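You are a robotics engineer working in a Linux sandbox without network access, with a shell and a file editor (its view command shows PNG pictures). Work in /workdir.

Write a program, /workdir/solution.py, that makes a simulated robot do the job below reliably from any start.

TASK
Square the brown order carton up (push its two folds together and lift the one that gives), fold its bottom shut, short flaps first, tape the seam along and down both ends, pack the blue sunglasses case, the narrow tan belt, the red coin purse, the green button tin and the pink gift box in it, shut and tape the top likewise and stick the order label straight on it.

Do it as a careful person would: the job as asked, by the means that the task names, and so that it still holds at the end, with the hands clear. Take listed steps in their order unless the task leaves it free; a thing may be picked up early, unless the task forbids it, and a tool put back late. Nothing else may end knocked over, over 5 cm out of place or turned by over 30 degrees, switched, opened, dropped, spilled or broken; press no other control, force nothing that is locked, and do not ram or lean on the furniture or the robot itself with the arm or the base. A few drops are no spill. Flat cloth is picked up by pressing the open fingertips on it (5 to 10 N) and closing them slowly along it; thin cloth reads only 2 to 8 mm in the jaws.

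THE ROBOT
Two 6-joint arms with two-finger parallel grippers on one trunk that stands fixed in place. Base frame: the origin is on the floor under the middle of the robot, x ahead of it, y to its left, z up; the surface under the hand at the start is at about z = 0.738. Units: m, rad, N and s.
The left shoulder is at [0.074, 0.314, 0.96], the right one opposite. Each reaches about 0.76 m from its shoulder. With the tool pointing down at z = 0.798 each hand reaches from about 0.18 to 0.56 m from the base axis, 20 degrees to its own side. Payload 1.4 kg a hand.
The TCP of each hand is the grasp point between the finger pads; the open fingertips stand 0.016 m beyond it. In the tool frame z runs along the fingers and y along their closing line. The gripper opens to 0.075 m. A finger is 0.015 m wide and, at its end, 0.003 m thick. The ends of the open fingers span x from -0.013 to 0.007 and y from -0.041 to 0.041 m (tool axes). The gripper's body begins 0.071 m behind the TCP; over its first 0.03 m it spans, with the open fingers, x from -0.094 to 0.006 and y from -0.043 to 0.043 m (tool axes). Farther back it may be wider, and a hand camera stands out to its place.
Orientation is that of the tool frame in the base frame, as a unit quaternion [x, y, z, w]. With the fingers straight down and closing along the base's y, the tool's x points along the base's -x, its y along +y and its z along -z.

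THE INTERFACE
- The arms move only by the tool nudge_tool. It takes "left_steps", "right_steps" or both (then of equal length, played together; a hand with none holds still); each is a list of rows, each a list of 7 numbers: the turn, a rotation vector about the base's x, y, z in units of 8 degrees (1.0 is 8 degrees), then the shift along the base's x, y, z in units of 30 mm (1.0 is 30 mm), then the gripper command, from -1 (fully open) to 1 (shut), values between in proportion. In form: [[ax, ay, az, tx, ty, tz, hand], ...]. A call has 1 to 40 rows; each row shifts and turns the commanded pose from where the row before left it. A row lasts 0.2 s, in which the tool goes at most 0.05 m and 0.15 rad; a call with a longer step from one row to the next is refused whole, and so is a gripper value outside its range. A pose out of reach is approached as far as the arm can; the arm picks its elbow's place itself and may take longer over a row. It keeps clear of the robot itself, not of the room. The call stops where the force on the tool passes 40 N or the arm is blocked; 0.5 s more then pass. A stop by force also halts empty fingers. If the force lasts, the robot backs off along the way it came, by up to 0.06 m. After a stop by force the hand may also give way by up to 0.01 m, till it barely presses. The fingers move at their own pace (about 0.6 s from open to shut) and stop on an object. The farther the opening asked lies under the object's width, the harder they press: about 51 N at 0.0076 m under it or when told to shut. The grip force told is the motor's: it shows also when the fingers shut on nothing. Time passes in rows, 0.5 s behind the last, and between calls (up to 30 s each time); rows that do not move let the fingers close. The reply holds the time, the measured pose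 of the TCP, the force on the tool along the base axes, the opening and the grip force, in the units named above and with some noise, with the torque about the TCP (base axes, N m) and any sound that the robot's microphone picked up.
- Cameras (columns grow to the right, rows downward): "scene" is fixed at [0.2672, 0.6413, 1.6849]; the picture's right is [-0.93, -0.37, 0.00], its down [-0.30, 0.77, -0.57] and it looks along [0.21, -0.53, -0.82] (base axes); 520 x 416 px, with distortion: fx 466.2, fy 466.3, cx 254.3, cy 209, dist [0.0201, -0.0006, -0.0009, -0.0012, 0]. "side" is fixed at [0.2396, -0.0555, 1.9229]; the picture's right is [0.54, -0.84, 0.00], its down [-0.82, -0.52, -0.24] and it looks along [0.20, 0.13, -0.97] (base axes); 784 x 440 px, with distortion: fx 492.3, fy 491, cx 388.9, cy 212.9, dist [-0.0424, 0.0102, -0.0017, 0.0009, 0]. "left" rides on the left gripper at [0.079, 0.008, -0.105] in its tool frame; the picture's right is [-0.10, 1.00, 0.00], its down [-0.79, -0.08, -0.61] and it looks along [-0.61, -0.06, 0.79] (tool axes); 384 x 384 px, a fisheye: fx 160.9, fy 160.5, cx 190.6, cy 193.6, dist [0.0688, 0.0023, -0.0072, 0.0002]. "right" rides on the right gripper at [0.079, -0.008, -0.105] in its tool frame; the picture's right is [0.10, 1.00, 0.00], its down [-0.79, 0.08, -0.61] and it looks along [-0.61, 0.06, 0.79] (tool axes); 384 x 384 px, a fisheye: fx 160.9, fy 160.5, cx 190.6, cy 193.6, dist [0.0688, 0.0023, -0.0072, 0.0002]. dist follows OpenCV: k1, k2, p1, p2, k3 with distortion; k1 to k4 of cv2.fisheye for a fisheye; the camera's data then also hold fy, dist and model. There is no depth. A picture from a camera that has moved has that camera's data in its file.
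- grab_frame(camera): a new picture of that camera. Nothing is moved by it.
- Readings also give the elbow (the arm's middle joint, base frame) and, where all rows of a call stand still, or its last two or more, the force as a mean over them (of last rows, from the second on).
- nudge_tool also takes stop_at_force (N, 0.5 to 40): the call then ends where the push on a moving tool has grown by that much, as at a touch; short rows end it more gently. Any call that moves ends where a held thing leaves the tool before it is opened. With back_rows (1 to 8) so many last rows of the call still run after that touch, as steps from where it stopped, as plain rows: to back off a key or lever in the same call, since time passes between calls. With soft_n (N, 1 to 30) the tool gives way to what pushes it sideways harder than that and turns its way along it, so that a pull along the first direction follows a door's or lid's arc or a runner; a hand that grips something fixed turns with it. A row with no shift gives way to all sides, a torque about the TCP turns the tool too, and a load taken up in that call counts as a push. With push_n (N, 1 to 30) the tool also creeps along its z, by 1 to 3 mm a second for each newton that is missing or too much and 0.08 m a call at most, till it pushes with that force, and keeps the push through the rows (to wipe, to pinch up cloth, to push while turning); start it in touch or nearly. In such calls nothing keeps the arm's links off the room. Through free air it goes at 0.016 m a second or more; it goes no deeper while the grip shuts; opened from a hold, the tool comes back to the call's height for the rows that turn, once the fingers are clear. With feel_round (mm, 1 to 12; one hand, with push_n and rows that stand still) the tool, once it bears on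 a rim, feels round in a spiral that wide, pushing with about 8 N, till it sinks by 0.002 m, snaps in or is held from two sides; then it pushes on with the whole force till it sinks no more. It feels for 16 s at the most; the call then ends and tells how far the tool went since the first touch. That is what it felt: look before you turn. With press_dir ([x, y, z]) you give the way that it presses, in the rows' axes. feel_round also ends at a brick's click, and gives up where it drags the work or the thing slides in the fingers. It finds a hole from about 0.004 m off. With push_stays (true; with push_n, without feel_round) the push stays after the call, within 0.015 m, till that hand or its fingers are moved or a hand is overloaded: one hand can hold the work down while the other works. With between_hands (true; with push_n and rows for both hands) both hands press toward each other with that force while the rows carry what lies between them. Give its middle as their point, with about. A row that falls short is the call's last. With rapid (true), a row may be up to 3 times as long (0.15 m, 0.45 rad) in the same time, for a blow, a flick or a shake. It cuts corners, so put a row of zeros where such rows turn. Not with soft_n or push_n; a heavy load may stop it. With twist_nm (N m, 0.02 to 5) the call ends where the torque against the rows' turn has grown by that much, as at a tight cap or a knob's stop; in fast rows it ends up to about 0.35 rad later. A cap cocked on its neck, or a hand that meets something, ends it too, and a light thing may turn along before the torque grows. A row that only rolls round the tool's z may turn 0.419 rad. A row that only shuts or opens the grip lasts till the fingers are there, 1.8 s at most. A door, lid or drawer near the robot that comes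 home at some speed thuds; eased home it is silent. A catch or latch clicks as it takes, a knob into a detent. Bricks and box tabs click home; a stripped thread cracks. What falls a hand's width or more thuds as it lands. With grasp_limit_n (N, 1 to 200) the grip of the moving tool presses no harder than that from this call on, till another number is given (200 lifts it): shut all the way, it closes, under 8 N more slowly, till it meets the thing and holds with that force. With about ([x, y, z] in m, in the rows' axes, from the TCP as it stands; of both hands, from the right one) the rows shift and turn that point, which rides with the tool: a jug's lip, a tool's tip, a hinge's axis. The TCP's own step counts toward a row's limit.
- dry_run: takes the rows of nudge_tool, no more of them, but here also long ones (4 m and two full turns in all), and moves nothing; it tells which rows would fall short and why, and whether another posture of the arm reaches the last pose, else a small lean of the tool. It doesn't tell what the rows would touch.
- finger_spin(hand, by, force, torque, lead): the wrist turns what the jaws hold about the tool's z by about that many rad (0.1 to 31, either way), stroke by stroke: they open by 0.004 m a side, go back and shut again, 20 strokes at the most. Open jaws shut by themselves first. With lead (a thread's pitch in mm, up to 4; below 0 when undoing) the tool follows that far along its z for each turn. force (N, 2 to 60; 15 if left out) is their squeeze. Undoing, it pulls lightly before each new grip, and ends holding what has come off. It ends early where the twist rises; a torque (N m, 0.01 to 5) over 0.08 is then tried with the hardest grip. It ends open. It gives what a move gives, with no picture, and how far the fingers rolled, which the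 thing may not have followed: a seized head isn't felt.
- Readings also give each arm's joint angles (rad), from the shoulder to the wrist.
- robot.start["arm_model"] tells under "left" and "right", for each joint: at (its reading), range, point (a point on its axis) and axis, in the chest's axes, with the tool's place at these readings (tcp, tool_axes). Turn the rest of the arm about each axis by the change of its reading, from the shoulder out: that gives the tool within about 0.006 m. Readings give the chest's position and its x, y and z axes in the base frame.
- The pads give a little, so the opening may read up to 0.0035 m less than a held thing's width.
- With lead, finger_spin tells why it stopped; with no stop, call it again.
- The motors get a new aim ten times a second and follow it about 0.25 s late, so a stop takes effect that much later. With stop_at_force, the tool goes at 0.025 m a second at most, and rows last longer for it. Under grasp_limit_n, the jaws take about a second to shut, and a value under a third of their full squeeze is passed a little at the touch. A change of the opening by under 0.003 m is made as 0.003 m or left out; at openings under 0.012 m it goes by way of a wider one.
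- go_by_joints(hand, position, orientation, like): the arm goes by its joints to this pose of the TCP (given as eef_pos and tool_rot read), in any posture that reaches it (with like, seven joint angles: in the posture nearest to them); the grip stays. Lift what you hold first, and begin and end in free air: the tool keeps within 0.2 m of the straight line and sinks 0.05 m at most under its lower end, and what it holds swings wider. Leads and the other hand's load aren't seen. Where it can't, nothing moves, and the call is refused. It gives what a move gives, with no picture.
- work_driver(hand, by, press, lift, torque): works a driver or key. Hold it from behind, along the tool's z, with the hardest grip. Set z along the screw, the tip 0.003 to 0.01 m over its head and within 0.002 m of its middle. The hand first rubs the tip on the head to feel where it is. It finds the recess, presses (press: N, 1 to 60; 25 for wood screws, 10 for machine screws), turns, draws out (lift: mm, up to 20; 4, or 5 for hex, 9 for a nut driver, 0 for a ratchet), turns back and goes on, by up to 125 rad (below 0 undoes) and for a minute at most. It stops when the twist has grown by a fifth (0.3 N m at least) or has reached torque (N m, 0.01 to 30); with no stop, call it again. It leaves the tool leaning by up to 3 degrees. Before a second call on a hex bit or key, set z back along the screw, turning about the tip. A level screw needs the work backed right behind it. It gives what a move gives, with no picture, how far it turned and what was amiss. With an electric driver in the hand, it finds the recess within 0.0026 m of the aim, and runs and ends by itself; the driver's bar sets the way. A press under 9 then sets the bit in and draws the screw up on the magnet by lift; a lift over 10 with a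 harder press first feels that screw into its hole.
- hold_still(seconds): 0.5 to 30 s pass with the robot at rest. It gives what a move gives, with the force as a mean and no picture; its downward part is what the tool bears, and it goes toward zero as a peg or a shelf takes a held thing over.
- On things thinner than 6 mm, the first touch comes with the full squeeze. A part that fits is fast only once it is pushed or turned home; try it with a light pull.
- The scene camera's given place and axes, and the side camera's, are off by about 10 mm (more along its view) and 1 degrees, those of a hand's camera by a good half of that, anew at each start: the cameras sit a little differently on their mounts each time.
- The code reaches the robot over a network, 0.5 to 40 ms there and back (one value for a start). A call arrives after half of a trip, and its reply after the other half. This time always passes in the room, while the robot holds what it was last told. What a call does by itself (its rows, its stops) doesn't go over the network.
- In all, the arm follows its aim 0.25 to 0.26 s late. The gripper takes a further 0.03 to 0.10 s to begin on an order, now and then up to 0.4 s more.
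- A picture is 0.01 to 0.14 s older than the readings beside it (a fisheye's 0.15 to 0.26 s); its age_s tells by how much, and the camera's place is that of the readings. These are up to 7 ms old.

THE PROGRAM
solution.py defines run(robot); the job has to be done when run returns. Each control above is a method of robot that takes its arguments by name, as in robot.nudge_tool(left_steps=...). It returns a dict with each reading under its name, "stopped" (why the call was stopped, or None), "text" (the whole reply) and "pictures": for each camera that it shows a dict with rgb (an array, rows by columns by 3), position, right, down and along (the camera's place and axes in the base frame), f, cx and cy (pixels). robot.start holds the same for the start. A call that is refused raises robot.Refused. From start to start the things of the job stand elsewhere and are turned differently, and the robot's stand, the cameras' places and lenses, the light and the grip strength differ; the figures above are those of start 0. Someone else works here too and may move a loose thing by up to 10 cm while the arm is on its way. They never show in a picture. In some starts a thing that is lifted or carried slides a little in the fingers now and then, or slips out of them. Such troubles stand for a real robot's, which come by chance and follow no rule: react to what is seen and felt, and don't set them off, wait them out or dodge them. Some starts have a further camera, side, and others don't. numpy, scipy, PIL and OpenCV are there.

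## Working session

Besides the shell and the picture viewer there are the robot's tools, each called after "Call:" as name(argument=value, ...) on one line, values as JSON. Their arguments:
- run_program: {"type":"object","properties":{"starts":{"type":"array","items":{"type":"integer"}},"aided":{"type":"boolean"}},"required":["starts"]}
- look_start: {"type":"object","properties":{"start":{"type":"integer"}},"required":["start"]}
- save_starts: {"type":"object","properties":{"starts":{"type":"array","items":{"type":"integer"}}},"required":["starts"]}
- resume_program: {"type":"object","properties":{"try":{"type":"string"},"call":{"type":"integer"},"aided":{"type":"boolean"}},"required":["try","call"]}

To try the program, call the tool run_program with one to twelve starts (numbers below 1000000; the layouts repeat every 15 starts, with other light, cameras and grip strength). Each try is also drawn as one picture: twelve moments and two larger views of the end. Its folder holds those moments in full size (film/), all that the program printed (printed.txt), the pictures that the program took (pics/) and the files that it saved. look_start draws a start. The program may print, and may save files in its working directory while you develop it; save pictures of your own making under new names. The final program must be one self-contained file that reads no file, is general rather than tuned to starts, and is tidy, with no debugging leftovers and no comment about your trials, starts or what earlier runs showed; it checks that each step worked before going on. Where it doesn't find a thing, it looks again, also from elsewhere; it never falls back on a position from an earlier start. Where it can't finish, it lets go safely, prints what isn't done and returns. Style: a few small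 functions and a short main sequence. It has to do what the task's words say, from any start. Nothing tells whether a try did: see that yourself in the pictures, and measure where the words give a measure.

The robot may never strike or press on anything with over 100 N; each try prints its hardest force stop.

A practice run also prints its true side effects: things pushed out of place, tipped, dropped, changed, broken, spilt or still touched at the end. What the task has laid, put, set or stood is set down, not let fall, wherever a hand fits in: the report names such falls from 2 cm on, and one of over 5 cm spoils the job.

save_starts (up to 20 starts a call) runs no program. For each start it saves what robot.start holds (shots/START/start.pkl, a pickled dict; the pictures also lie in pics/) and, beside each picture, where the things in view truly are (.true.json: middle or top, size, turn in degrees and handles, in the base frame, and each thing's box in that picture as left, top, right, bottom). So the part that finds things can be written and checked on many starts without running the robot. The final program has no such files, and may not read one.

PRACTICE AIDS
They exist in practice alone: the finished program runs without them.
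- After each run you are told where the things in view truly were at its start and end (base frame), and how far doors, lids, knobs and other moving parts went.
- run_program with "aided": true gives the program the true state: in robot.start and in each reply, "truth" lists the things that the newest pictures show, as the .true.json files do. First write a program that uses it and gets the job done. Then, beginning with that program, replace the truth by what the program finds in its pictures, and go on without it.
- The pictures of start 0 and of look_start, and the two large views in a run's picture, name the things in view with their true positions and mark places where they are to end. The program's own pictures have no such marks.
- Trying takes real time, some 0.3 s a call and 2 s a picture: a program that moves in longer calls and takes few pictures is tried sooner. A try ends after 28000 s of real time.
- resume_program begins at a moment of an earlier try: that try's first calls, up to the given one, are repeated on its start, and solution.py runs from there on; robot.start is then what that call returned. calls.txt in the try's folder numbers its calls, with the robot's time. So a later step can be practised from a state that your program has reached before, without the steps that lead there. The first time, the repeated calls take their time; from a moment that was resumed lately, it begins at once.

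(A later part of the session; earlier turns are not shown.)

View /workdir/tmp/a.png

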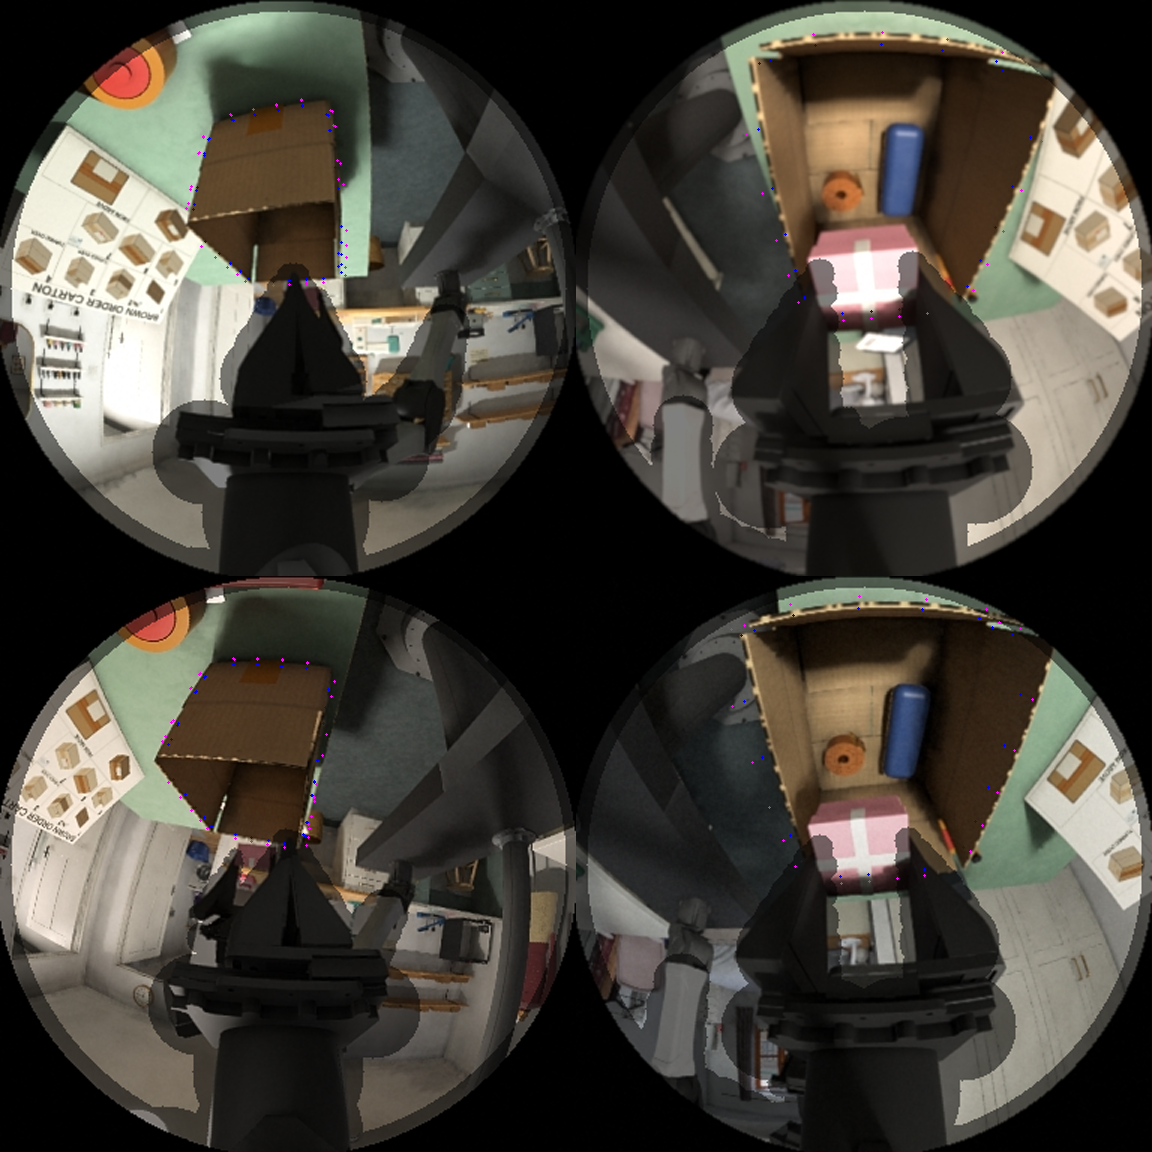

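```bash
cd /workdir && ls && wc -l src/* && cat full.sh gom.sh tr.sh
```

```text
__pycache__
dev.py
ed.py
exp.py
full.sh
go.sh
gom.sh
mock.py
mont.py
old
pics
py
runs
seq.py
shots
solution.py
src
start0
tmp
tr.sh
  223 src/10_geometry.py
  154 src/20_camera.py
  249 src/25_things.py
  211 src/30_rig.py
   86 src/40_find.py
   64 src/45_grasp.py
  254 src/50_carton.py
  130 src/55_fold.py
  219 src/60_tape.py
  128 src/70_pack.py
   74 src/80_label.py
   31 src/90_main.py
 1823 total
#!/bin/bash
cat > /workdir/solution.py <<F
import sys; sys.path.insert(0,'/workdir')
from seq import *
def run(robot):
    rig=Rig(Spy(robot))
    with open('out.txt','w',1) as f, contextlib.redirect_stdout(f): ${1:-steps(rig)}
F
#!/bin/bash
# gom.sh '{start:(run,call,"statements"),...}'  -> throw-away solution.py that resumes by the start in its folder name
cat > /workdir/solution.py <<F
import sys; sys.path.insert(0,'/workdir')
from seq import *
def run(robot):
    s=int(os.getcwd().split('start')[-1].split('_')[0]);r,n,todo=$1[s]
    rig=load('%03d_start%d'%(r,s),n,robot)
    with open('out.txt','w',1) as f, contextlib.redirect_stdout(f):
        save(rig)
        try: exec(todo,{**globals(),'rig':rig})
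        except Trouble as e: print('TROUBLE',e,[f.name for f in __import__('traceback').extract_tb(e.__traceback__)])
F
#!/bin/bash
for d in runs/$1_start*; do echo "== $d"; grep -E "TROUBLE|GAVE|ALL DONE|LABEL|  tape|!!|  # " $d/out.txt | grep -vE "\['heard: (rip|snap|, )*'\]" | sed "s/'insist', //g;s/'logged', //g;s/, '_play2', 'play'//" | cut -c1-${2:-170} | uniq -f3; done
```

```bash
cd /workdir && cat src/10_geometry.py src/20_camera.py src/25_things.py
```

```text
"""Sets up the order carton, packs it, tapes it and labels it, with two arms and their cameras.

Poses are 4 x 4 matrices in the base frame. Lengths are in metres; angles that are written out
are in degrees, joint angles in radians.
"""
import collections
import contextlib
import functools
import itertools

import cv2
import numpy as np
from scipy import ndimage, sparse
from scipy.spatial import ConvexHull
from scipy.spatial.transform import Rotation

LEFT, RIGHT = HANDS = ("left", "right")
SIDE, OTHER = {LEFT: 1.0, RIGHT: -1.0}, {LEFT: RIGHT, RIGHT: LEFT}
X, Y, Z = np.eye(3)
RANDOM = np.random.default_rng(0)


class Trouble(Exception):
    """A step has not worked."""


class Defeat(Exception):
    """A step has not worked in several attempts."""


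# ---------------------------------------------------------------- poses

def dot(a, b):
    return (a * b).sum(-1)


def norm(v):
    return np.linalg.norm(v, axis=-1)


def unit(v):
    v = np.asarray(v, float)
    return v / (norm(v)[..., None] + 1e-12)


def frame(origin, axes=np.eye(3)):
    pose = np.zeros(np.broadcast_shapes(np.shape(origin)[:-1], np.shape(axes)[:-2]) + (4, 4))
    pose[..., :3, :3], pose[..., :3, 3], pose[..., 3, 3] = axes, origin, 1
    return pose


def shift(x=0.0, y=0.0, z=0.0):
    return frame(np.stack(np.broadcast_arrays(x, y, z), -1))


def twist(vector):
    """The pose that is shifted by the first three numbers and turned by the last three."""
    return frame(vector[..., :3], Rotation.from_rotvec(vector[..., 3:]).as_matrix())


def turn(axis, degrees):
    cross, angle = np.cross(np.eye(3), unit(axis)), np.radians(degrees)[..., None, None]
    return frame(0 * X, np.eye(3) + np.sin(angle) * cross + (1 - np.cos(angle)) * (cross @ cross))


def pointing(origin, along, across):
    """The pose whose z runs along `along` and whose y lies nearest to `across`."""
    z = unit(along)
    x = unit(np.cross(across, z))
    return frame(origin, np.stack([x, np.cross(z, x), z], -1))


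def inverse(pose):
    return np.linalg.inv(pose)


def place(pose):
    return pose[..., :3, 3]


def heading(pose):
    return 90 - np.degrees(np.arctan2(pose[0, 0], pose[1, 0]))


def apply(pose, points):
    origin = place(pose) if pose.ndim == 2 else place(pose)[..., None, :]
    return np.asarray(points, float) @ pose[..., :3, :3].swapaxes(-1, -2) + origin


def difference(start, end):
    """The shift and the rotation vector, in base axes, that lead from one pose to another."""
    spin = Rotation.from_matrix(end[..., :3, :3] @ start[..., :3, :3].swapaxes(-1, -2))
    return np.concatenate([place(end) - place(start), spin.as_rotvec()], -1)


def effort(start, end):
    """How far apart poses are, a radian counting as 0.15 m."""
    step = difference(start, end)
    return norm(step[..., :3]) + 0.15 * norm(step[..., 3:])


def blend(start, end, count):
    """So many even steps from one pose to another."""
    steps = twist(difference(start, end) * np.arange(1, count + 1)[:, None] / count)
    return frame(place(start) + place(steps), steps[:, :3, :3] @ start[:3, :3])


def search(cost, usual, spread, rounds=500):
    """The values within a spread of the usual ones that cost least; straying costs a little."""
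    best, least = np.zeros(len(usual)), cost(*usual)
    for scale in np.geomspace(1, 0.03, rounds):
        trial = np.clip(best + scale * RANDOM.normal(size=len(best)), -1, 1)
        price = cost(*(usual + trial * spread)) + 0.002 * trial @ trial
        if price < least:
            best, least = trial, price
    return usual + best * spread


# ---------------------------------------------------------------- the arm

LOW = np.array([-2.583, -1.536, 0.035, -1.536, 0.035, -2.059])
HIGH = np.array([3.019, 2.059, 3.054, 1.536, 3.107, 2.059])
UPPER_ARM, FOREARM, ELBOW_KINK, WRIST, HAND, CRANK = 0.264, 0.2522, 0.2402, 0.0739, 0.1663, 0.044
STIFFNESS = np.array([295.0, 270.0, 270.0, 15.5, 13.0, 10.5])
WIDE = 0.075
FINGERTIP = shift(-0.003, 0, 0.016)


def arm_base(hand):
    return np.array([0.06, 0.3 * SIDE[hand], 0.96])


def arm_plane(bearing):
    outward = np.stack([np.cos(bearing), np.sin(bearing), 0 * bearing], -1)
    return outward, np.cross(Z, outward)


def mix(angle, first, second):
    return np.cos(angle)[..., None] * first + np.sin(angle)[..., None] * second


def arm_links(hand, joints):
    """The places of shoulder, elbow, both wrist joints and the wrist motor; the tool's pose."""
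    q, side = np.moveaxis(np.asarray(joints, float), -1, 0), SIDE[hand]
    outward, normal = arm_plane(-side * q[0])
    pitch = q[1] + q[2] + q[3]
    shoulder = arm_base(hand) + 0.02 * outward
    elbow = shoulder + UPPER_ARM * mix(q[1], Z, outward)
    bend = elbow + FOREARM * mix(q[1] + q[2] - ELBOW_KINK, Z, outward)
    wrist = bend + WRIST * mix(pitch, Z, outward)
    z = mix(side * (q[4] - np.pi / 2), mix(pitch, Z, outward), normal)
    unrolled = mix(pitch, outward, -Z)
    x = mix(-side * q[5], unrolled, np.cross(z, unrolled))
    tool = frame(wrist + HAND * z + CRANK * x, np.stack([x, np.cross(z, x), z], -1))
    return shoulder, elbow, bend, wrist, wrist - 0.05 * unrolled, tool


def tool_pose(hand, joints):
    return arm_links(hand, joints)[-1]


def solve_arm(hand, pose):
    """The joint angles for tool poses, and the room to the nearest limit (below 0: too far)."""
    side, x, z = SIDE[hand], pose[..., :3, 0], pose[..., :3, 2]
    wrist = place(pose) - HAND * z - CRANK * x - arm_base(hand)
    bearing = np.arctan2(wrist[..., 1], wrist[..., 0])
    outward, normal = arm_plane(bearing)
    pitch = (np.arctan2(dot(z, outward), z[..., 2]) + 0.5) % (2 * np.pi) - 0.5
    far = dot(wrist, outward) - 0.02 - WRIST * np.sin(pitch)
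    high = wrist[..., 2] - WRIST * np.cos(pitch)
    stretch = (far ** 2 + high ** 2 - UPPER_ARM ** 2 - FOREARM ** 2) / (2 * UPPER_ARM * FOREARM)
    bend = np.arccos(np.clip(stretch, -1, 1))
    lean = np.arctan2(far, high) - np.arctan2(FOREARM * np.sin(bend),
                                              UPPER_ARM + FOREARM * np.cos(bend))
    unrolled = mix(pitch, outward, -Z)
    roll = np.arctan2(dot(x, np.cross(z, unrolled)), dot(x, unrolled))
    swing = np.arcsin(np.clip(dot(z, normal), -1, 1))
    joints = np.stack([-side * bearing, lean, bend + ELBOW_KINK, pitch - lean - bend - ELBOW_KINK,
                       np.pi / 2 + side * swing, -side * roll], -1)
    room = np.minimum(joints - LOW, HIGH - joints).min(-1)
    return joints, np.minimum(room, 2 * (0.98 - stretch))


def joint_rates(hand, joints, point=FINGERTIP):
    """How a frame that rides on the tool shifts and turns with each joint."""
    return difference(tool_pose(hand, joints) @ point,
                      tool_pose(hand, joints + 1e-5 * np.eye(6)) @ point) / 1e-5


def bearing_on(hand, pose, force, point=FINGERTIP):
    """The pose to ask for, so that the soft arm stands at `pose` and pushes with `force`."""
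    joints = solve_arm(hand, pose)[0]
    give = joint_rates(hand, joints, point)[:, :3] @ force / STIFFNESS
    return tool_pose(hand, joints + give) @ inverse(tool_pose(hand, joints)) @ pose


def beads(start, end, count):
    """Balls (x, y, z, radius) in a line."""
    return np.linspace(start, end, count)


def hand_balls(gap):
    """Balls that fill a hand, in its tool frame."""
    finger = np.vstack([beads((0.004, 0.002, 0.013, 0.003), (-0.006, 0.012, -0.05, 0.013), 6),
                        beads((-0.01, 0.002, 0.013, 0.003), (-0.06, 0.012, -0.05, 0.013), 6)])
    finger[:, 1] += gap / 2
    rails = [beads((x, -0.032, -0.083, 0.013), (x, 0.032, -0.083, 0.013), 4)
             for x in (-0.082, -0.006)]
    return np.vstack([finger, finger * [1, -1, 1, 1], *rails,
                      beads((-CRANK, 0, -0.1, 0.033), (-CRANK, 0, -0.16, 0.033), 3),
                      beads((0, 0, -0.14, 0.012), (0.06, 0, -0.13, 0.012), 4),
                      [(0.086, 0, -0.118, 0.026)]])


def arm_balls(hand, joints, in_hand):
    """The middles and radii of balls that fill an arm; `in_hand` are those on its tool."""
    *links, tool = arm_links(hand, joints)
    stations = np.r_[np.linspace(0.25, 2, 10), 3, 4]
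    weights = np.array([np.interp(stations, range(5), row) for row in np.eye(5)]).T
    middles = np.concatenate([weights @ np.stack(links, -2), apply(tool, in_hand[:, :3])], -2)
    return middles, np.r_[weights @ [0.045, 0.065, 0.043, 0.036, 0.04], in_hand[:, 3]]


# ---------------------------------------------------------------- the hand cameras

TIP_CORNERS = np.array([[0.007, -0.0387, 0.014], [0.007, 0.0387, 0.014]])
JOINT_PLAY = np.radians([0.3, 0.3, 0.3, 0.35, 0.4, 0.5])


class View:
    """A picture of a hand's fisheye camera, with the best known pose of that camera."""

    def __init__(self, hand, picture, joints):
        self.hand, self.joints, self.rgb = hand, joints, picture["rgb"]
        self.focal = np.array([picture["f"], picture["fy"]])
        self.centre = np.array([picture["cx"], picture["cy"]])
        self.angles = np.linspace(0, 1.6, 400)
        self.radii = self.angles * np.polyval([*picture["dist"][::-1], 1], self.angles ** 2)
        self.pose = pointing(picture["position"], picture["along"], picture["down"])
        self.mount = inverse(tool_pose(hand, joints)) @ self.pose
        half = len(self.rgb) // 2
        self.clear = cv2.circle(np.zeros(self.rgb.shape[:2], np.uint8), (half, half), half - 7, 1, -1)

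    @property
    def tool(self):
        return self.pose @ inverse(self.mount)

    def pixels(self, points):
        local = apply(inverse(self.pose), points)
        angle = np.arctan2(norm(local[..., :2]), local[..., 2])
        radius = np.interp(angle, self.angles, self.radii)
        return unit(local[..., :2]) * radius[..., None] * self.focal + self.centre

    def bearings(self, pixels):
        """The unit rays through pixels, in the camera's axes."""
        flat = (pixels - self.centre) / self.focal
        angle = np.interp(norm(flat), self.radii, self.angles)[..., None]
        return np.concatenate([unit(flat) * np.sin(angle), np.cos(angle)], -1)

    def cover(self, middles, radii):
        """Leaves out the pixels that balls may hide."""
        offsets = middles - place(self.pose)
        sizes = self.focal[0] * np.arcsin(np.minimum(1, (radii + 0.004) / norm(offsets)))
        ahead = offsets @ self.pose[:3, 2] > 0.02
        for spot, size in zip(self.pixels(middles[ahead]), sizes[ahead]):
            cv2.circle(self.clear, spot.round().astype(int).tolist(), int(1.2 * size), 0, -1)

    def hide(self, pose, corners):
        """Leaves out the pixels that show a box, given by two opposite corners."""
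        camera = inverse(pose) @ self.pose
        rays = self.bearings(np.dstack(np.indices(self.clear.shape)[::-1])) @ camera[:3, :3].T
        entries, exits = np.sort((corners - place(camera))[:, None, None] / rays, 0)
        self.clear[entries.max(-1, initial=0) < exits.min(-1)] = 0

    def find_features(self):
        grey = cv2.cvtColor(self.rgb, cv2.COLOR_RGB2GRAY)
        finder = cv2.SIFT_create(1200, contrastThreshold=0.015)
        spots, looks = finder.detectAndCompute(grey, self.clear)
        if len(spots) < 2:
            self.rays, self.looks = np.tile(Z, (2, 1)), np.zeros((2, 128), np.float32)
            return
        self.rays = self.bearings(np.array([spot.pt for spot in spots]) - 0.25)
        self.looks = np.sqrt(looks / looks.sum(1, keepdims=True))


def match_features(views):
    """For every feature that a pair of views shares: both view numbers and both rays."""
    found = []
    for view in views:
        view.find_features()
    for i, j in itertools.combinations(range(len(views)), 2):
        if norm(place(views[i].pose) - place(views[j].pose)) < 0.04:
            continue
        alike = views[i].looks @ views[j].looks.T
        best = alike.argmax(1)
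        second, first = np.partition(alike, -2, axis=1)[:, -2:].T
        good = (1 - first < 0.6 * (1 - second)) & (alike.argmax(0)[best] == np.arange(len(best)))
        found.append((np.full(good.sum(), i), np.full(good.sum(), j),
                      views[i].rays[good], views[j].rays[best[good]]))
    return [np.concatenate(column) for column in zip(*found)]


def ray_misses(poses, matches):
    """By what angle each matched pair of rays fails to meet, and its slopes over both poses."""
    i, j, ray_i, ray_j = matches
    a, b = dot(poses[i, :3, :3], ray_i[:, None]), dot(poses[j, :3, :3], ray_j[:, None])
    base = place(poses)[j] - place(poses)[i]
    off_a, off_b = (base - ray * dot(ray, base)[:, None] for ray in (a, b))
    scale = np.hypot(norm(off_a), norm(off_b))[:, None]
    miss = dot(base, np.cross(a, b) / scale)
    moved = np.cross(a, b) - miss[:, None] * (off_a + off_b) / scale
    slopes = np.hstack([-moved, np.cross(a, np.cross(b, base)),
                        moved, np.cross(b, np.cross(base, a))]) / scale
    columns = np.hstack([6 * k[:, None] + np.arange(6) for k in (i, j)])
    return miss, sparse.csr_matrix((slopes.ravel(), columns.ravel(), 12 * np.arange(len(i) + 1)),
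                                   shape=(len(i), 6 * len(poses)))


def adjust(poses_of, spread, matches, coarsest):
    """The likeliest values (of the given spread) whose camera poses make matched rays meet."""
    values, nudges = np.zeros(len(spread)), 1e-5 * np.eye(len(spread))
    for tolerance in [*np.geomspace(coarsest, 0.002, 10), *[0.002] * 6]:
        poses = poses_of(values)
        miss, slopes = ray_misses(poses, matches)
        weight = 1 / (1 + (miss / tolerance) ** 2) / (2 * tolerance)
        slopes = sparse.diags(weight) @ slopes
        chain = np.array([difference(poses, poses_of(values + d)).ravel() for d in nudges]) / 1e-5
        values -= np.linalg.solve(chain @ (slopes.T @ slopes) @ chain.T + np.diag(spread ** -2),
                                  chain @ (slopes.T @ (miss * weight)) + values / spread ** 2)
    return values, int((abs(miss) < 0.004).sum())


def find_mount(views):
    """Where the camera sits on the hand, from the open fingertips that all its pictures share."""
    view, zoom = views[0], 4
    grey = np.percentile([cv2.cvtColor(v.rgb, cv2.COLOR_RGB2GRAY) for v in views], 60, axis=0)
    grey = cv2.resize(grey, None, fx=zoom, fy=zoom, interpolation=cv2.INTER_CUBIC)
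    tips = []
    for u, v in (view.pixels(apply(view.tool, TIP_CORNERS)) * zoom).astype(int) - 110:
        patch = grey[v:v + 260, u:u + 220]
        dark = patch < (np.percentile(patch, 2) + np.percentile(patch, 60)) / 2
        blobs, _ = ndimage.label(dark)
        rows, columns = np.nonzero(blobs == np.bincount(blobs[dark]).argmax())
        tips.append([u + columns[rows < rows.min() + 6].mean(), v + rows.min() - 0.5])
    rays = view.bearings((np.array(tips) + 0.5) / zoom - 0.5) @ view.mount[:3, :3].T
    rays /= np.hypot(rays[:, 0], rays[:, 2])[:, None]
    seen = rays * np.ptp(TIP_CORNERS[:, 1]) / np.ptp(rays[:, 1])
    return frame((TIP_CORNERS - seen).mean(0), view.mount[:3, :3])


def calibrate(views):
    """Puts the views in their true poses; returns each arm's joint offsets and camera mount."""
    own = {hand: [v for v in views if v.hand == hand] for hand in HANDS}
    views = own[LEFT] + own[RIGHT]
    seat = {hand: find_mount(own[hand]) for hand in HANDS}
    pivot = frame(TIP_CORNERS.mean(0))

    def unpack(values):
        for hand, rows in zip(HANDS, values.reshape(2, -1, 6)):
            mount = pivot @ twist(rows[1]) @ inverse(pivot) @ seat[hand]
            joints = np.array([v.joints for v in own[hand]]) + rows[0] + rows[2:]
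            yield rows[0], mount, tool_pose(hand, joints) @ mount

    spread = np.tile(np.r_[[0.03] * 6, [0.0005] * 3, [0.008] * 3,
                           np.tile(JOINT_PLAY, len(own[LEFT]))], 2)
    matches = match_features(views)
    values, support = adjust(lambda v: np.vstack([poses for _, _, poses in unpack(v)]),
                             spread, matches, 0.06)
    if support < 500:
        raise Trouble("the cameras see too little to find their true places")
    offsets, mounts = {}, {}
    for hand, (offsets[hand], mounts[hand], poses) in zip(HANDS, unpack(values)):
        for view, view.pose in zip(own[hand], poses):
            view.mount = mounts[hand]
    return offsets, mounts


# ---------------------------------------------------------------- what things look like

# Hue (degrees), saturation and brightness, each from and to, once the table has its usual green.
COLOURS = {"table": (85, 175, 0.09, 0.35, 0.15, 1), "card": (15, 72, 0.2, 1, 0.1, 1),
           "white": (0, 360, 0, 0.12, 0.52, 1), "paper": (0, 360, 0, 0.1, 0.74, 1),
           "grey": (0, 360, 0, 0.17, 0.15, 0.72), "scarlet": (340, 378, 0.53, 1, 0.1, 1),
           "red": (340, 378, 0.3, 1, 0.12, 1), "amber": (18, 62, 0.45, 1, 0.15, 1),
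           "tan": (10, 45, 0.33, 1, 0.15, 1), "green": (80, 160, 0.25, 1, 0.12, 1),
           "blue": (195, 255, 0.22, 1, 0.08, 1), "pink": (280, 374, 0.035, 0.55, 0.2, 1)}
TABLE_GREEN = (0.59, 0.71, 0.61)

LENGTH, WIDTH, WALL, FLAP, CARD, SLIT = 0.24, 0.17, 0.102, 0.085, 0.003, 0.006
TOP, END = shift(z=(WALL + CARD) / 2), LENGTH / 2 + CARD
OPEN, AJAR, SHUT = (0, 0), (90, 54), (90, 90)
TRAY, TRAY_FLOOR, FEEDER_HEIGHT, LABEL = (0.21, 0.28), 0.004, 0.075, np.array([0.114, 0.076])
GUN_HEIGHT, HANDLE_Y = 0.029, -0.015
ROLL, ROLLER, ROLLER_RADIUS = shift(0.04, 0.011), shift(0.143, -0.047), 0.012
ON_ROLLER = pointing(0 * X, Y, -X) @ inverse(ROLLER)
# Colour, plan (two sides or a diameter), height and the radius of the edges.
GOODS = {"sunglasses case": ("blue", (0.135, 0.048), 0.034, 0.015),
         "belt": ("tan", (0.056,), 0.028, 0.003), "coin purse": ("red", (0.072, 0.046), 0.024, 0.009),
         "button tin": ("green", (0.051,), 0.023, 0.003),
         "gift box": ("pink", (0.048, 0.048), 0.026, 0.002)}

# Blocks are (pose, size). Marks are (colour, weight, points), a weight below 0 for "not this";
# marks on edges also have the normals of both faces, and count only where they are the outline.
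Shape = collections.namedtuple("Shape", "blocks marks")


class Thing:
    """Something on the table, where it was last seen or put."""

    def __init__(self, shape, pose):
        self.shape, self.pose, self.home = shape, pose, None
        self.views, self.score, self.skew = [], 0.0, 0.0

    def blocks(self):
        return [(self.pose @ pose, size) for pose, size in self.shape.blocks]

    def edges(self):
        return edge_points(self.shape.blocks, 4)


def edge_points(blocks, count):
    return np.vstack([apply(pose, outline(size[:2], -size[2] / 2, size[2] / 2, count=count))
                      for pose, size in blocks])


def distances(points, blocks):
    """How far each point lies outside the nearest of the blocks."""
    nearest = np.ones(points.shape[:-1])
    for pose, size in blocks:
        beyond = abs((points - place(pose)) @ pose[:3, :3]) - np.array(size) / 2
        nearest = np.minimum(nearest, norm(np.maximum(beyond, 0)) + np.minimum(beyond.max(-1), 0))
    return nearest


def outline(plan, *heights, grown=0.0, count=6):
    """Points round a rectangle or a circle at each of the heights."""
    side = np.column_stack([np.linspace(-1, 1, count, endpoint=False), -np.ones(count)])
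    ring = np.vstack([side, -side, side[:, ::-1] * [-1, 1], side[:, ::-1] * [1, -1]])
    ring = (unit(ring) if len(plan) == 1 else ring) * (np.array(plan) / 2 + grown)
    return np.vstack([np.insert(ring, 2, z, axis=1) for z in heights])


def contour_marks(colour, blocks):
    """Marks just within and just beyond the outer edges of blocks."""
    hull = ConvexHull(edge_points(blocks, 1))
    normals, found = hull.equations[:, :3], []
    for (face, corner), neighbour in np.ndenumerate(hull.neighbors):
        if face < neighbour and normals[face] @ normals[neighbour] < 0.95:
            a, b = hull.points[np.delete(hull.simplices[face], corner)]
            found += [(point, normals[face], normals[neighbour])
                      for point in np.linspace(a, b, 2 + int(norm(b - a) / 0.04))[1:-1]
                      if distances(point, blocks) < 0.005]
    points, *faces = np.swapaxes(found, 0, 1)
    return [(colour, weight, points + beyond * unit(sum(faces)), *faces)
            for weight, beyond in ((1, -0.005), (-1, 0.003))]


def flat_shape():
    plan = (WALL + 2 * FLAP, LENGTH + WIDTH)
    return Shape([(shift(z=CARD), (*plan, 2 * CARD))],
                 [("card", 1, outline(plan, CARD, grown=-0.003, count=10)),
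                  ("card", -1, outline(plan, CARD, grown=0.012))])


def carton_shape(lower=OPEN, upper=OPEN):
    """Walls and flaps about the middle, x along the seam; each end's short and long flap angle."""
    short_sides, long_sides = plates = [], []
    for quarter in range(4):
        long = quarter % 2
        across, along = (WIDTH, LENGTH) if long else (LENGTH, WIDTH)
        wall = turn(Z, 90 * quarter) @ shift((across + CARD) / 2) @ turn(Y, -90)
        plates[long].append((wall, (WALL, along + CARD, CARD)))
        for end, angles in ((1, upper), (-1, lower)):
            hinge = shift(end * (WALL / 2 - 0.005 * (not long))) @ turn(Y, -end * angles[long])
            plates[long].append((wall @ hinge @ shift(end * FLAP / 2), (FLAP, along - SLIT, CARD)))
    return Shape(short_sides + long_sides,
                 contour_marks("card", short_sides) + contour_marks("card", long_sides))


def good_shape(colour, plan, height, radius):
    sides = outline(plan, max(radius, 0.4 * height), height - radius, grown=-0.003)
    step = np.arange(len(sides)) % 6
    return Shape([(shift(z=height / 2), (plan[0], plan[-1], height))],
                 [(colour, 2, sides[(step != 3) & ((step > 0) | (radius < 0.005))]),
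                  (colour, -1, outline(plan, 0.6 * height, grown=0.007 + height / 2 - radius))]
                 + (colour == "pink") * [("scarlet", -2, sides)])


def gun_shape():
    """The tape gun on its side, x from the handle to the head."""
    handle = shift(-0.082, HANDLE_Y)
    return Shape([(handle, (0.131, 0.022, 0.03)), (ROLL, (0.1, 0.1, 0.056)),
                  (shift(0.122, -0.025), (0.064, 0.075, 0.056))],
                 [("red", 1, apply(handle, outline((0.131, 0.022), -0.01, 0.01, grown=-0.002))),
                  ("red", 1, apply(ROLL, outline((0.068,), 0.028))),
                  ("amber", 1, apply(ROLL, outline((0.098,), 0.026)))])


def tape_shape():
    """The standing gun's tape about the roller, as seen from ahead: up to the roll and round it."""
    path = np.vstack([apply(ROLLER, np.linspace((-0.012, -0.003, 0), (-0.05, 0.065, 0), 8)),
                      place(ROLL @ turn(Z, np.arange(-150, -29, 15)) @ shift(0.051))])
    return Shape([], [("amber", weight, apply(ON_ROLLER, np.vstack([path + z * Z, path - z * Z])))
                      for weight, z in ((1, 0.021), (-1, 0.028))])


def label_shape(pose=np.eye(4)):
    return Shape([(pose, (*LABEL, 0))],
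                 [("white", weight, apply(pose, outline(LABEL, 0, grown=-0.003 * weight, count=10)))
                  for weight in (1, -1)])


def feeder_shape():
    """The feeder about its label's middle, x from the label's free end inward."""
    body, plan = shift(0.026), (0.118, 0.12)
    rim = apply(body, outline(plan, 0, grown=-0.007, count=10))
    return Shape([(body @ shift(z=-FEEDER_HEIGHT / 2), (*plan, FEEDER_HEIGHT))],
                 [("paper", 2, outline(LABEL, 0, grown=-0.003, count=10)),
                  ("paper", -1, outline(LABEL, 0, grown=0.003, count=10)),
                  ("grey", 1, rim[rim[:, 0] > -0.025]), ("table", -1, rim)])


def tray_shape(laden=True):
    return Shape([(shift(z=0.006), (*TRAY, 0.012))] + laden * [(shift(z=0.02), (0.18, 0.25, 0.036))],
                 [("table", -1, outline(TRAY, 0.008, grown=-0.003)),
                  ("card", -1, outline(TRAY, 0.008, grown=-0.015)),
                  ("table", 1, outline(TRAY, 0.006, grown=0.012))])


def board_shape():
    """The instruction board about the middle of its foot; it leans back along x."""
    face, plan = turn(Y, -70) @ shift(0.21), (0.42, 0.42)
    foot = np.linspace((0, -0.2, 0), (0, 0.2, 0), 15)
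    beside = outline(plan, 0, grown=0.012, count=14)
    return Shape([(face @ shift(z=-0.04), (0.44, 0.44, 0.08))],
                 [("white", 1, foot + [0.003, 0, 0.008]), ("table", 1, foot - 0.008 * X),
                  ("white", 1, apply(face, outline(plan, 0, grown=-0.006))),
                  ("table", -3, apply(face, outline(plan, 0, grown=-0.03))),
                  ("table", 1, apply(face, beside[abs(beside[:, 0] + 0.14) < 0.06]))])


def table_shape():
    """The table top about the middle of its near edge."""
    edge = np.linspace((0, -0.45, 0), (0, 0.45, 0), 30)
    return Shape([(shift(0.5, 0, -0.2), (1.0, 2.0, 0.4))],
                 [("table", 1, edge + 0.008 * X), ("table", -1, edge - 0.012 * X)])


# ---------------------------------------------------------------- finding things in pictures

def table_colour(views):
    pixels = np.vstack([view.rgb[view.clear > 0][::7] for view in views]).astype(float)
    green = (pixels[:, 1] > 1.05 * pixels[:, [0, 2]].max(1)) & (pixels[:, 1] > 80)
    if green.sum() < 200:
        raise Trouble(f"the {views[0].hand} camera does not show the table")
    return np.median(pixels[green], 0)


def colour_mask(view, colour):
    balanced = [np.interp(view.rgb[..., c], [0, view.green[c], 255], [0, TABLE_GREEN[c], 1])
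                for c in range(3)]
    hsv = cv2.cvtColor(np.dstack(balanced).astype(np.float32), cv2.COLOR_RGB2HSV)
    low, high = COLOURS[colour][::2], COLOURS[colour][1::2]
    hsv[..., 0] = (hsv[..., 0] - low[0]) % 360 + low[0]
    mask = ((hsv >= low) & (hsv <= high)).all(-1).astype(np.float32)
    return cv2.morphologyEx(mask, cv2.MORPH_CLOSE, np.ones((3, 3)))


@functools.lru_cache(120)
def evidence(view, colour, wanted, blur):
    """For each pixel, how much it speaks for (up to 1) or against (down to -1) a mark on it."""
    if blur > 1:
        return cv2.GaussianBlur(evidence(view, colour, wanted, 1), None, blur)
    mask = colour_mask(view, colour)
    wrong = cv2.GaussianBlur(1 - mask if wanted else mask, None, 0.9)
    return (wanted - wrong ** 2) * view.clear


def agreement(views, shape, poses, blur=1):
    """How well the pictures bear out each of the poses: 1 at best."""
    total, seen = 0, 1e-9
    for colour, weight, points, *faces in shape.marks:
        for view in views:
            pixels = view.pixels(apply(poses, points)).astype(np.float32)
            found = cv2.remap(evidence(view, colour, weight > 0, blur), pixels, None,
                              cv2.INTER_LINEAR)
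            in_view = 0.15 + 0.85 * cv2.remap(view.clear, pixels, None, cv2.INTER_NEAREST)
            if faces:
                sight = apply(inverse(poses), place(view.pose)[None]) - points
                counts = dot(sight, faces[0]) * dot(sight, faces[1]) < 0
                found, in_view = found * counts, in_view * counts
            total += abs(weight) * found.mean(-1)
            seen += max(weight, 0) * in_view.mean(-1)
    return total / seen


def displaced(pose, changes):
    """A pose shifted and turned in level axes that share its heading, and sheared in its own."""
    level = frame(place(pose)) @ turn(Z, heading(pose))
    shear = np.eye(4) + changes[..., 6, None, None] * np.outer((1, 0, 0, 0), (0, 1, 0, 0))
    return level @ twist(changes[..., :6]) @ inverse(level) @ pose @ shear


def on_table(reach, degrees, height=0.0, shear=0.0):
    """The spread of a thing that stands on a level surface."""
    return np.array([reach, reach, height, 0, 0, np.radians(degrees), shear])


def fit(views, shape, guess, spread, count=1500):
    """The pose within the spread of a guess that suits the pictures best, and how well.

    Many rivals are refined side by side, and the poorer ones drop out one after the other.
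    """
    trials = spread * RANDOM.uniform(-1, 1, (1, count, 7)) * np.linspace(0, 20, count).clip(0, 1)[:, None]
    step = np.minimum(spread, [0.03, 0.03, 0.02, 0.3, 0.3, 0.3, 0.3])
    for scale in np.geomspace(1, 0.02, 30):
        blur = 6 if scale > 0.7 else 3 if scale > 0.35 else 1
        scores = agreement(views, shape, displaced(guess, np.vstack(trials)), blur)
        scores = scores.reshape(trials.shape[:2]) - (abs(trials) > spread)[..., :3].any(-1)
        rivals = np.argsort(-scores.max(0))[:int(1 + scale * count ** 0.5)]
        best = trials[scores.argmax(0)[rivals], rivals]
        trials = best + scale * step * RANDOM.uniform(-1, 1, (8 + 50 // len(best), *best.shape))
        trials[0] = best
    return displaced(guess, best[0]), scores.max()
```

```bash
cd /workdir && cat src/30_rig.py
```

```text
# ---------------------------------------------------------------- moving the robot

BODY = [(shift(0, 0, 0.86), (0.29, 0.86, 0.09)), (shift(-0.02, 0, 1.3), (0.1, 0.1, 1.0)),
        *[(shift(0.06, y, 0.95), (0.1, 0.1, 0.1)) for y in (-0.3, 0.3)]]
ROOMY = 0.03
WANDER = np.array([0.6, 0.6, 0.6, 1, 1, 1])
# A held thing: the tool's pose in its frame, where the tool took it, and balls that fill it.
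Load = collections.namedtuple("Load", "name width grip origin balls")


class Arms:
    """Both arms, moved by true tool poses rather than by what the motors read."""

    def __init__(self, robot):
        self.robot, self.reading = robot, robot.start
        self.sent = {hand: self.motor_pose(hand) for hand in HANDS}
        self.pose = dict(self.sent)
        self.opening = dict.fromkeys(HANDS, WIDE)
        self.offsets = dict.fromkeys(HANDS, np.zeros(6))

    def joints(self, hand):
        return np.delete(self.reading[hand + "_joint angles"], 2)

    def motor_pose(self, hand):
        return frame(self.reading[hand + "_eef_pos"], tool_pose(hand, self.joints(hand))[:3, :3])

    def felt_pose(self, hand):
        return tool_pose(hand, solve_arm(hand, self.motor_pose(hand))[0] + self.offsets[hand])

    def force(self, hand):
        return np.array(self.reading[hand + "_wrist_force"])

    def gap(self, hand):
        return self.reading[hand + "_finger_gap"]

    def rows(self, hand, poses):
        joints = solve_arm(hand, poses)[0] - self.offsets[hand]
        sent = tool_pose(hand, np.clip(joints, LOW + 0.01, HIGH - 0.01))
        steps = difference(np.vstack([[self.sent[hand]], sent[:-1]]), sent)
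        grip = np.full(len(sent), 1 - 2 * self.opening[hand] / WIDE)
        rows = np.column_stack([np.degrees(steps[:, 3:]) / 8, steps[:, :3] / 0.03, grip])
        return rows.tolist(), sent[-1]

    def play(self, paths, **options):
        """Goes through one pose a row."""
        for first in range(0, max(map(len, paths.values())), 40):
            part = {hand: np.array(path[first:first + 40]) for hand, path in paths.items()}
            rows = {hand: self.rows(hand, part[hand]) for hand in part}
            steps = {hand + "_steps": rows[hand][0] for hand in part}
            try:
                self.reading = self.robot.nudge_tool(**steps, **options)
            except self.robot.Refused as refusal:
                raise Trouble(f"a move was refused: {refusal}") from refusal
            for hand in part:
                self.sent[hand], self.pose[hand] = rows[hand][1], part[hand][-1]
                if "now the measured" in self.reading["text"]:
                    self.sent[hand], self.pose[hand] = self.motor_pose(hand), self.felt_pose(hand)
            if self.reading["stopped"]:
                raise Trouble(f"a move was stopped: {self.reading['stopped']}")

    def move(self, ways, speed=0.15, spin=0.6):
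        """Moves the hands in step and in straight lines, each through its pose or poses."""
        ways = {hand: np.vstack([[self.pose[hand]], np.reshape(way, (-1, 4, 4))])
                for hand, way in ways.items()}
        legs = np.array([difference(way[:-1], way[1:]) for way in ways.values()])
        seconds = np.maximum(norm(legs[..., :3]) / speed, norm(legs[..., 3:]) / spin).max(0)
        counts = np.maximum(1, np.ceil(seconds / 0.2 - 0.05)).astype(int)
        self.play({hand: np.vstack([blend(*leg) for leg in zip(way, way[1:], counts)])
                   for hand, way in ways.items()})

    def arcs(self, starts, goals):
        """The rows that lead from poses to others with all joints turning evenly."""
        ends = {hand: solve_arm(hand, np.array([starts[hand], goals[hand]]))[0] for hand in goals}
        for count in itertools.count(3):
            paths = {hand: tool_pose(hand, np.linspace(*ends[hand], count)) for hand in ends}
            steps = np.array([difference(path[:-1], path[1:]) for path in paths.values()])
            if norm(steps[..., :3]).max() < 0.04 and norm(steps[..., 3:]).max() < 0.13:
                return {hand: path[1:] for hand, path in paths.items()}

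    def wait(self, seconds):
        self.reading = self.robot.hold_still(seconds=seconds)

    def grip(self, hand, opening, **options):
        self.opening[hand] = opening
        self.play({hand: [self.pose[hand]] * 2}, **options)


class Rig(Arms):
    """The arms with their cameras, and their ways round the things that these have shown."""

    def __init__(self, robot):
        super().__init__(robot)
        self.things, self.held, self.mounts, self.greens = {}, {}, {}, {}

    def carry(self, hand, name, grip, balls):
        """Notes that a hand has taken a thing; the balls are given in the thing's frame."""
        balls = np.column_stack([apply(inverse(grip), balls[:, :3]), balls[:, 3]])
        self.held[hand] = Load(name, self.gap(hand), grip, self.pose[hand], balls)

    def release(self, hand, opening):
        del self.held[hand]
        self.grip(hand, opening)

    def balls(self, hand, poses):
        in_hand = hand_balls(self.opening[hand])
        if hand in self.held:
            in_hand = np.vstack([hand_balls(self.gap(hand)), self.held[hand].balls])
        return arm_balls(hand, solve_arm(hand, np.asarray(poses))[0], in_hand)

    def look(self, *hands):
        """Pictures from arms that have come to rest, without the parts that show the robot."""
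        self.wait(0.5)
        views = []
        for hand in hands:
            picture = self.robot.grab_frame(camera=hand)["pictures"][hand]
            view = View(hand, picture, self.joints(hand))
            if self.mounts:
                view.mount, view.green = self.mounts[hand], self.greens[hand]
                view.pose = self.felt_pose(hand) @ view.mount
            for arm in HANDS:
                view.cover(*arm_balls(arm, self.joints(arm) + self.offsets[arm], hand_balls(self.gap(arm))))
            views.append(view)
        return views

    def blocks(self, but=()):
        but = [*but, *(load.name for load in self.held.values())]
        return [block for name, thing in self.things.items() if name not in but
                for block in thing.blocks()]

    def clearance(self, hand, poses, but=(), other=None):
        """The room between an arm at each pose and the robot and all things but some."""
        middles, radii = self.balls(hand, poses)
        room = distances(middles, self.blocks(but))
        room[..., 7:] = np.minimum(room[..., 7:], distances(middles[..., 7:, :], BODY))
        if other is not None:
            others, sizes = self.balls(OTHER[hand], other)
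            squares = (dot(middles, middles)[..., None] + dot(others, others)[..., None, :]
                       - 2 * middles @ others.swapaxes(-1, -2))
            room = np.minimum(room, (np.sqrt(abs(squares)) - sizes).min(-1) - 0.015)
        return (room - radii).min(-1)

    def ease(self, hand, poses, but=(), other=None):
        """The clearance, or the room in the joints where that is less."""
        return np.minimum(self.clearance(hand, poses, but, other),
                          0.12 * solve_arm(hand, np.asarray(poses))[1])

    def route(self, hand, goal):
        """Poses that lead through free air to the goal, or None."""
        def room(joints):
            return self.clearance(hand, tool_pose(hand, joints), other=self.pose[OTHER[hand]])

        def free(first, last):
            path = np.linspace(first, last, 24)
            allowed = room(ends) - 0.003 + 0.04 * norm(path[..., None, :] - ends)
            return (room(path) > np.minimum(0.025, allowed.min(-1))).all(0)

        if self.ease(hand, goal, other=self.pose[OTHER[hand]]) < 0:
            return None
        start, end = ends = solve_arm(hand, np.array([self.pose[hand], goal]))[0]
        if free(start, end):
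            return [goal]
        for spread in (0.25, 0.5, 0.8, 1.2):
            stops = np.linspace(start, end, 80) + spread * RANDOM.normal(size=(80, 6)) * WANDER
            stops = np.clip(stops, LOW + 0.15, HIGH - 0.15)
            stops = stops[(abs(solve_arm(hand, tool_pose(hand, stops))[0] - stops) < 1e-3).all(1)
                          & (solve_arm(hand, tool_pose(hand, stops))[1] > 0.1)]
            ways = itertools.product([start], stops[free(start, stops)], stops[free(stops, end)], [end])
            for way in sorted(ways, key=lambda way: norm(np.diff(way, axis=0) / WANDER).sum())[:60]:
                if free(way[1], way[2]):
                    return tool_pose(hand, way[1:])
        return None

    def go(self, hand, goals):
        """Brings a hand through free air to the first of the poses that it finds a way to."""
        for goal in np.reshape(goals, (-1, 4, 4))[:4]:
            stops = self.route(hand, goal)
            if stops is not None:
                legs = [self.arcs({hand: a}, {hand: b})[hand]
                        for a, b in zip([self.pose[hand], *stops], stops)]
                self.play({hand: np.vstack(legs)})
                return
        raise Trouble(f"the {hand} hand finds no free way")

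    def go_near(self, hand, poses, costs):
        """Brings a hand to the cheapest of the poses that has room round it."""
        lack = np.maximum(0, ROOMY - self.ease(hand, poses, other=self.pose[OTHER[hand]]))
        turned = norm(solve_arm(hand, poses)[0] - solve_arm(hand, self.pose[hand])[0])
        self.go(hand, poses[np.argsort(costs + 0.02 * turned + 30 * lack)])

    def park(self, hand):
        rest = pointing((0.3, 0.45 * SIDE[hand], 1.08), (0.7, 0, -1), Y)
        poses = rest @ twist(RANDOM.uniform(-1, 1, (300, 6)) * np.repeat([0.1, 0.5], 3))
        self.go_near(hand, poses, effort(rest, poses))

    def reach(self, goals):
        """Brings hands to poses in free air, one after the other, each making way if need be."""
        for hand, goal in goals.items():
            other = OTHER[hand]
            wanted = min(ROOMY, self.clearance(hand, goal, other=goals.get(other)) - 0.002)
            if self.clearance(hand, goal, other=self.pose[other]) < wanted:
                self.park(other)
            self.go(hand, goal)

    def aim(self, hand, target, offset):
        """Brings a hand's camera to about that offset from a point, looking at it."""
        spots = target + offset + RANDOM.normal(size=(1500, 3)) * np.linspace(0, 0.15, 1500)[:, None]
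        along = unit(target - spots) + RANDOM.uniform(-0.12, 0.12, spots.shape)
        poses = pointing(spots, along, RANDOM.normal(size=spots.shape)) @ turn(Y, 12)
        self.go_near(hand, poses @ frame(-place(self.mounts[hand])), norm(spots - target - offset))
```

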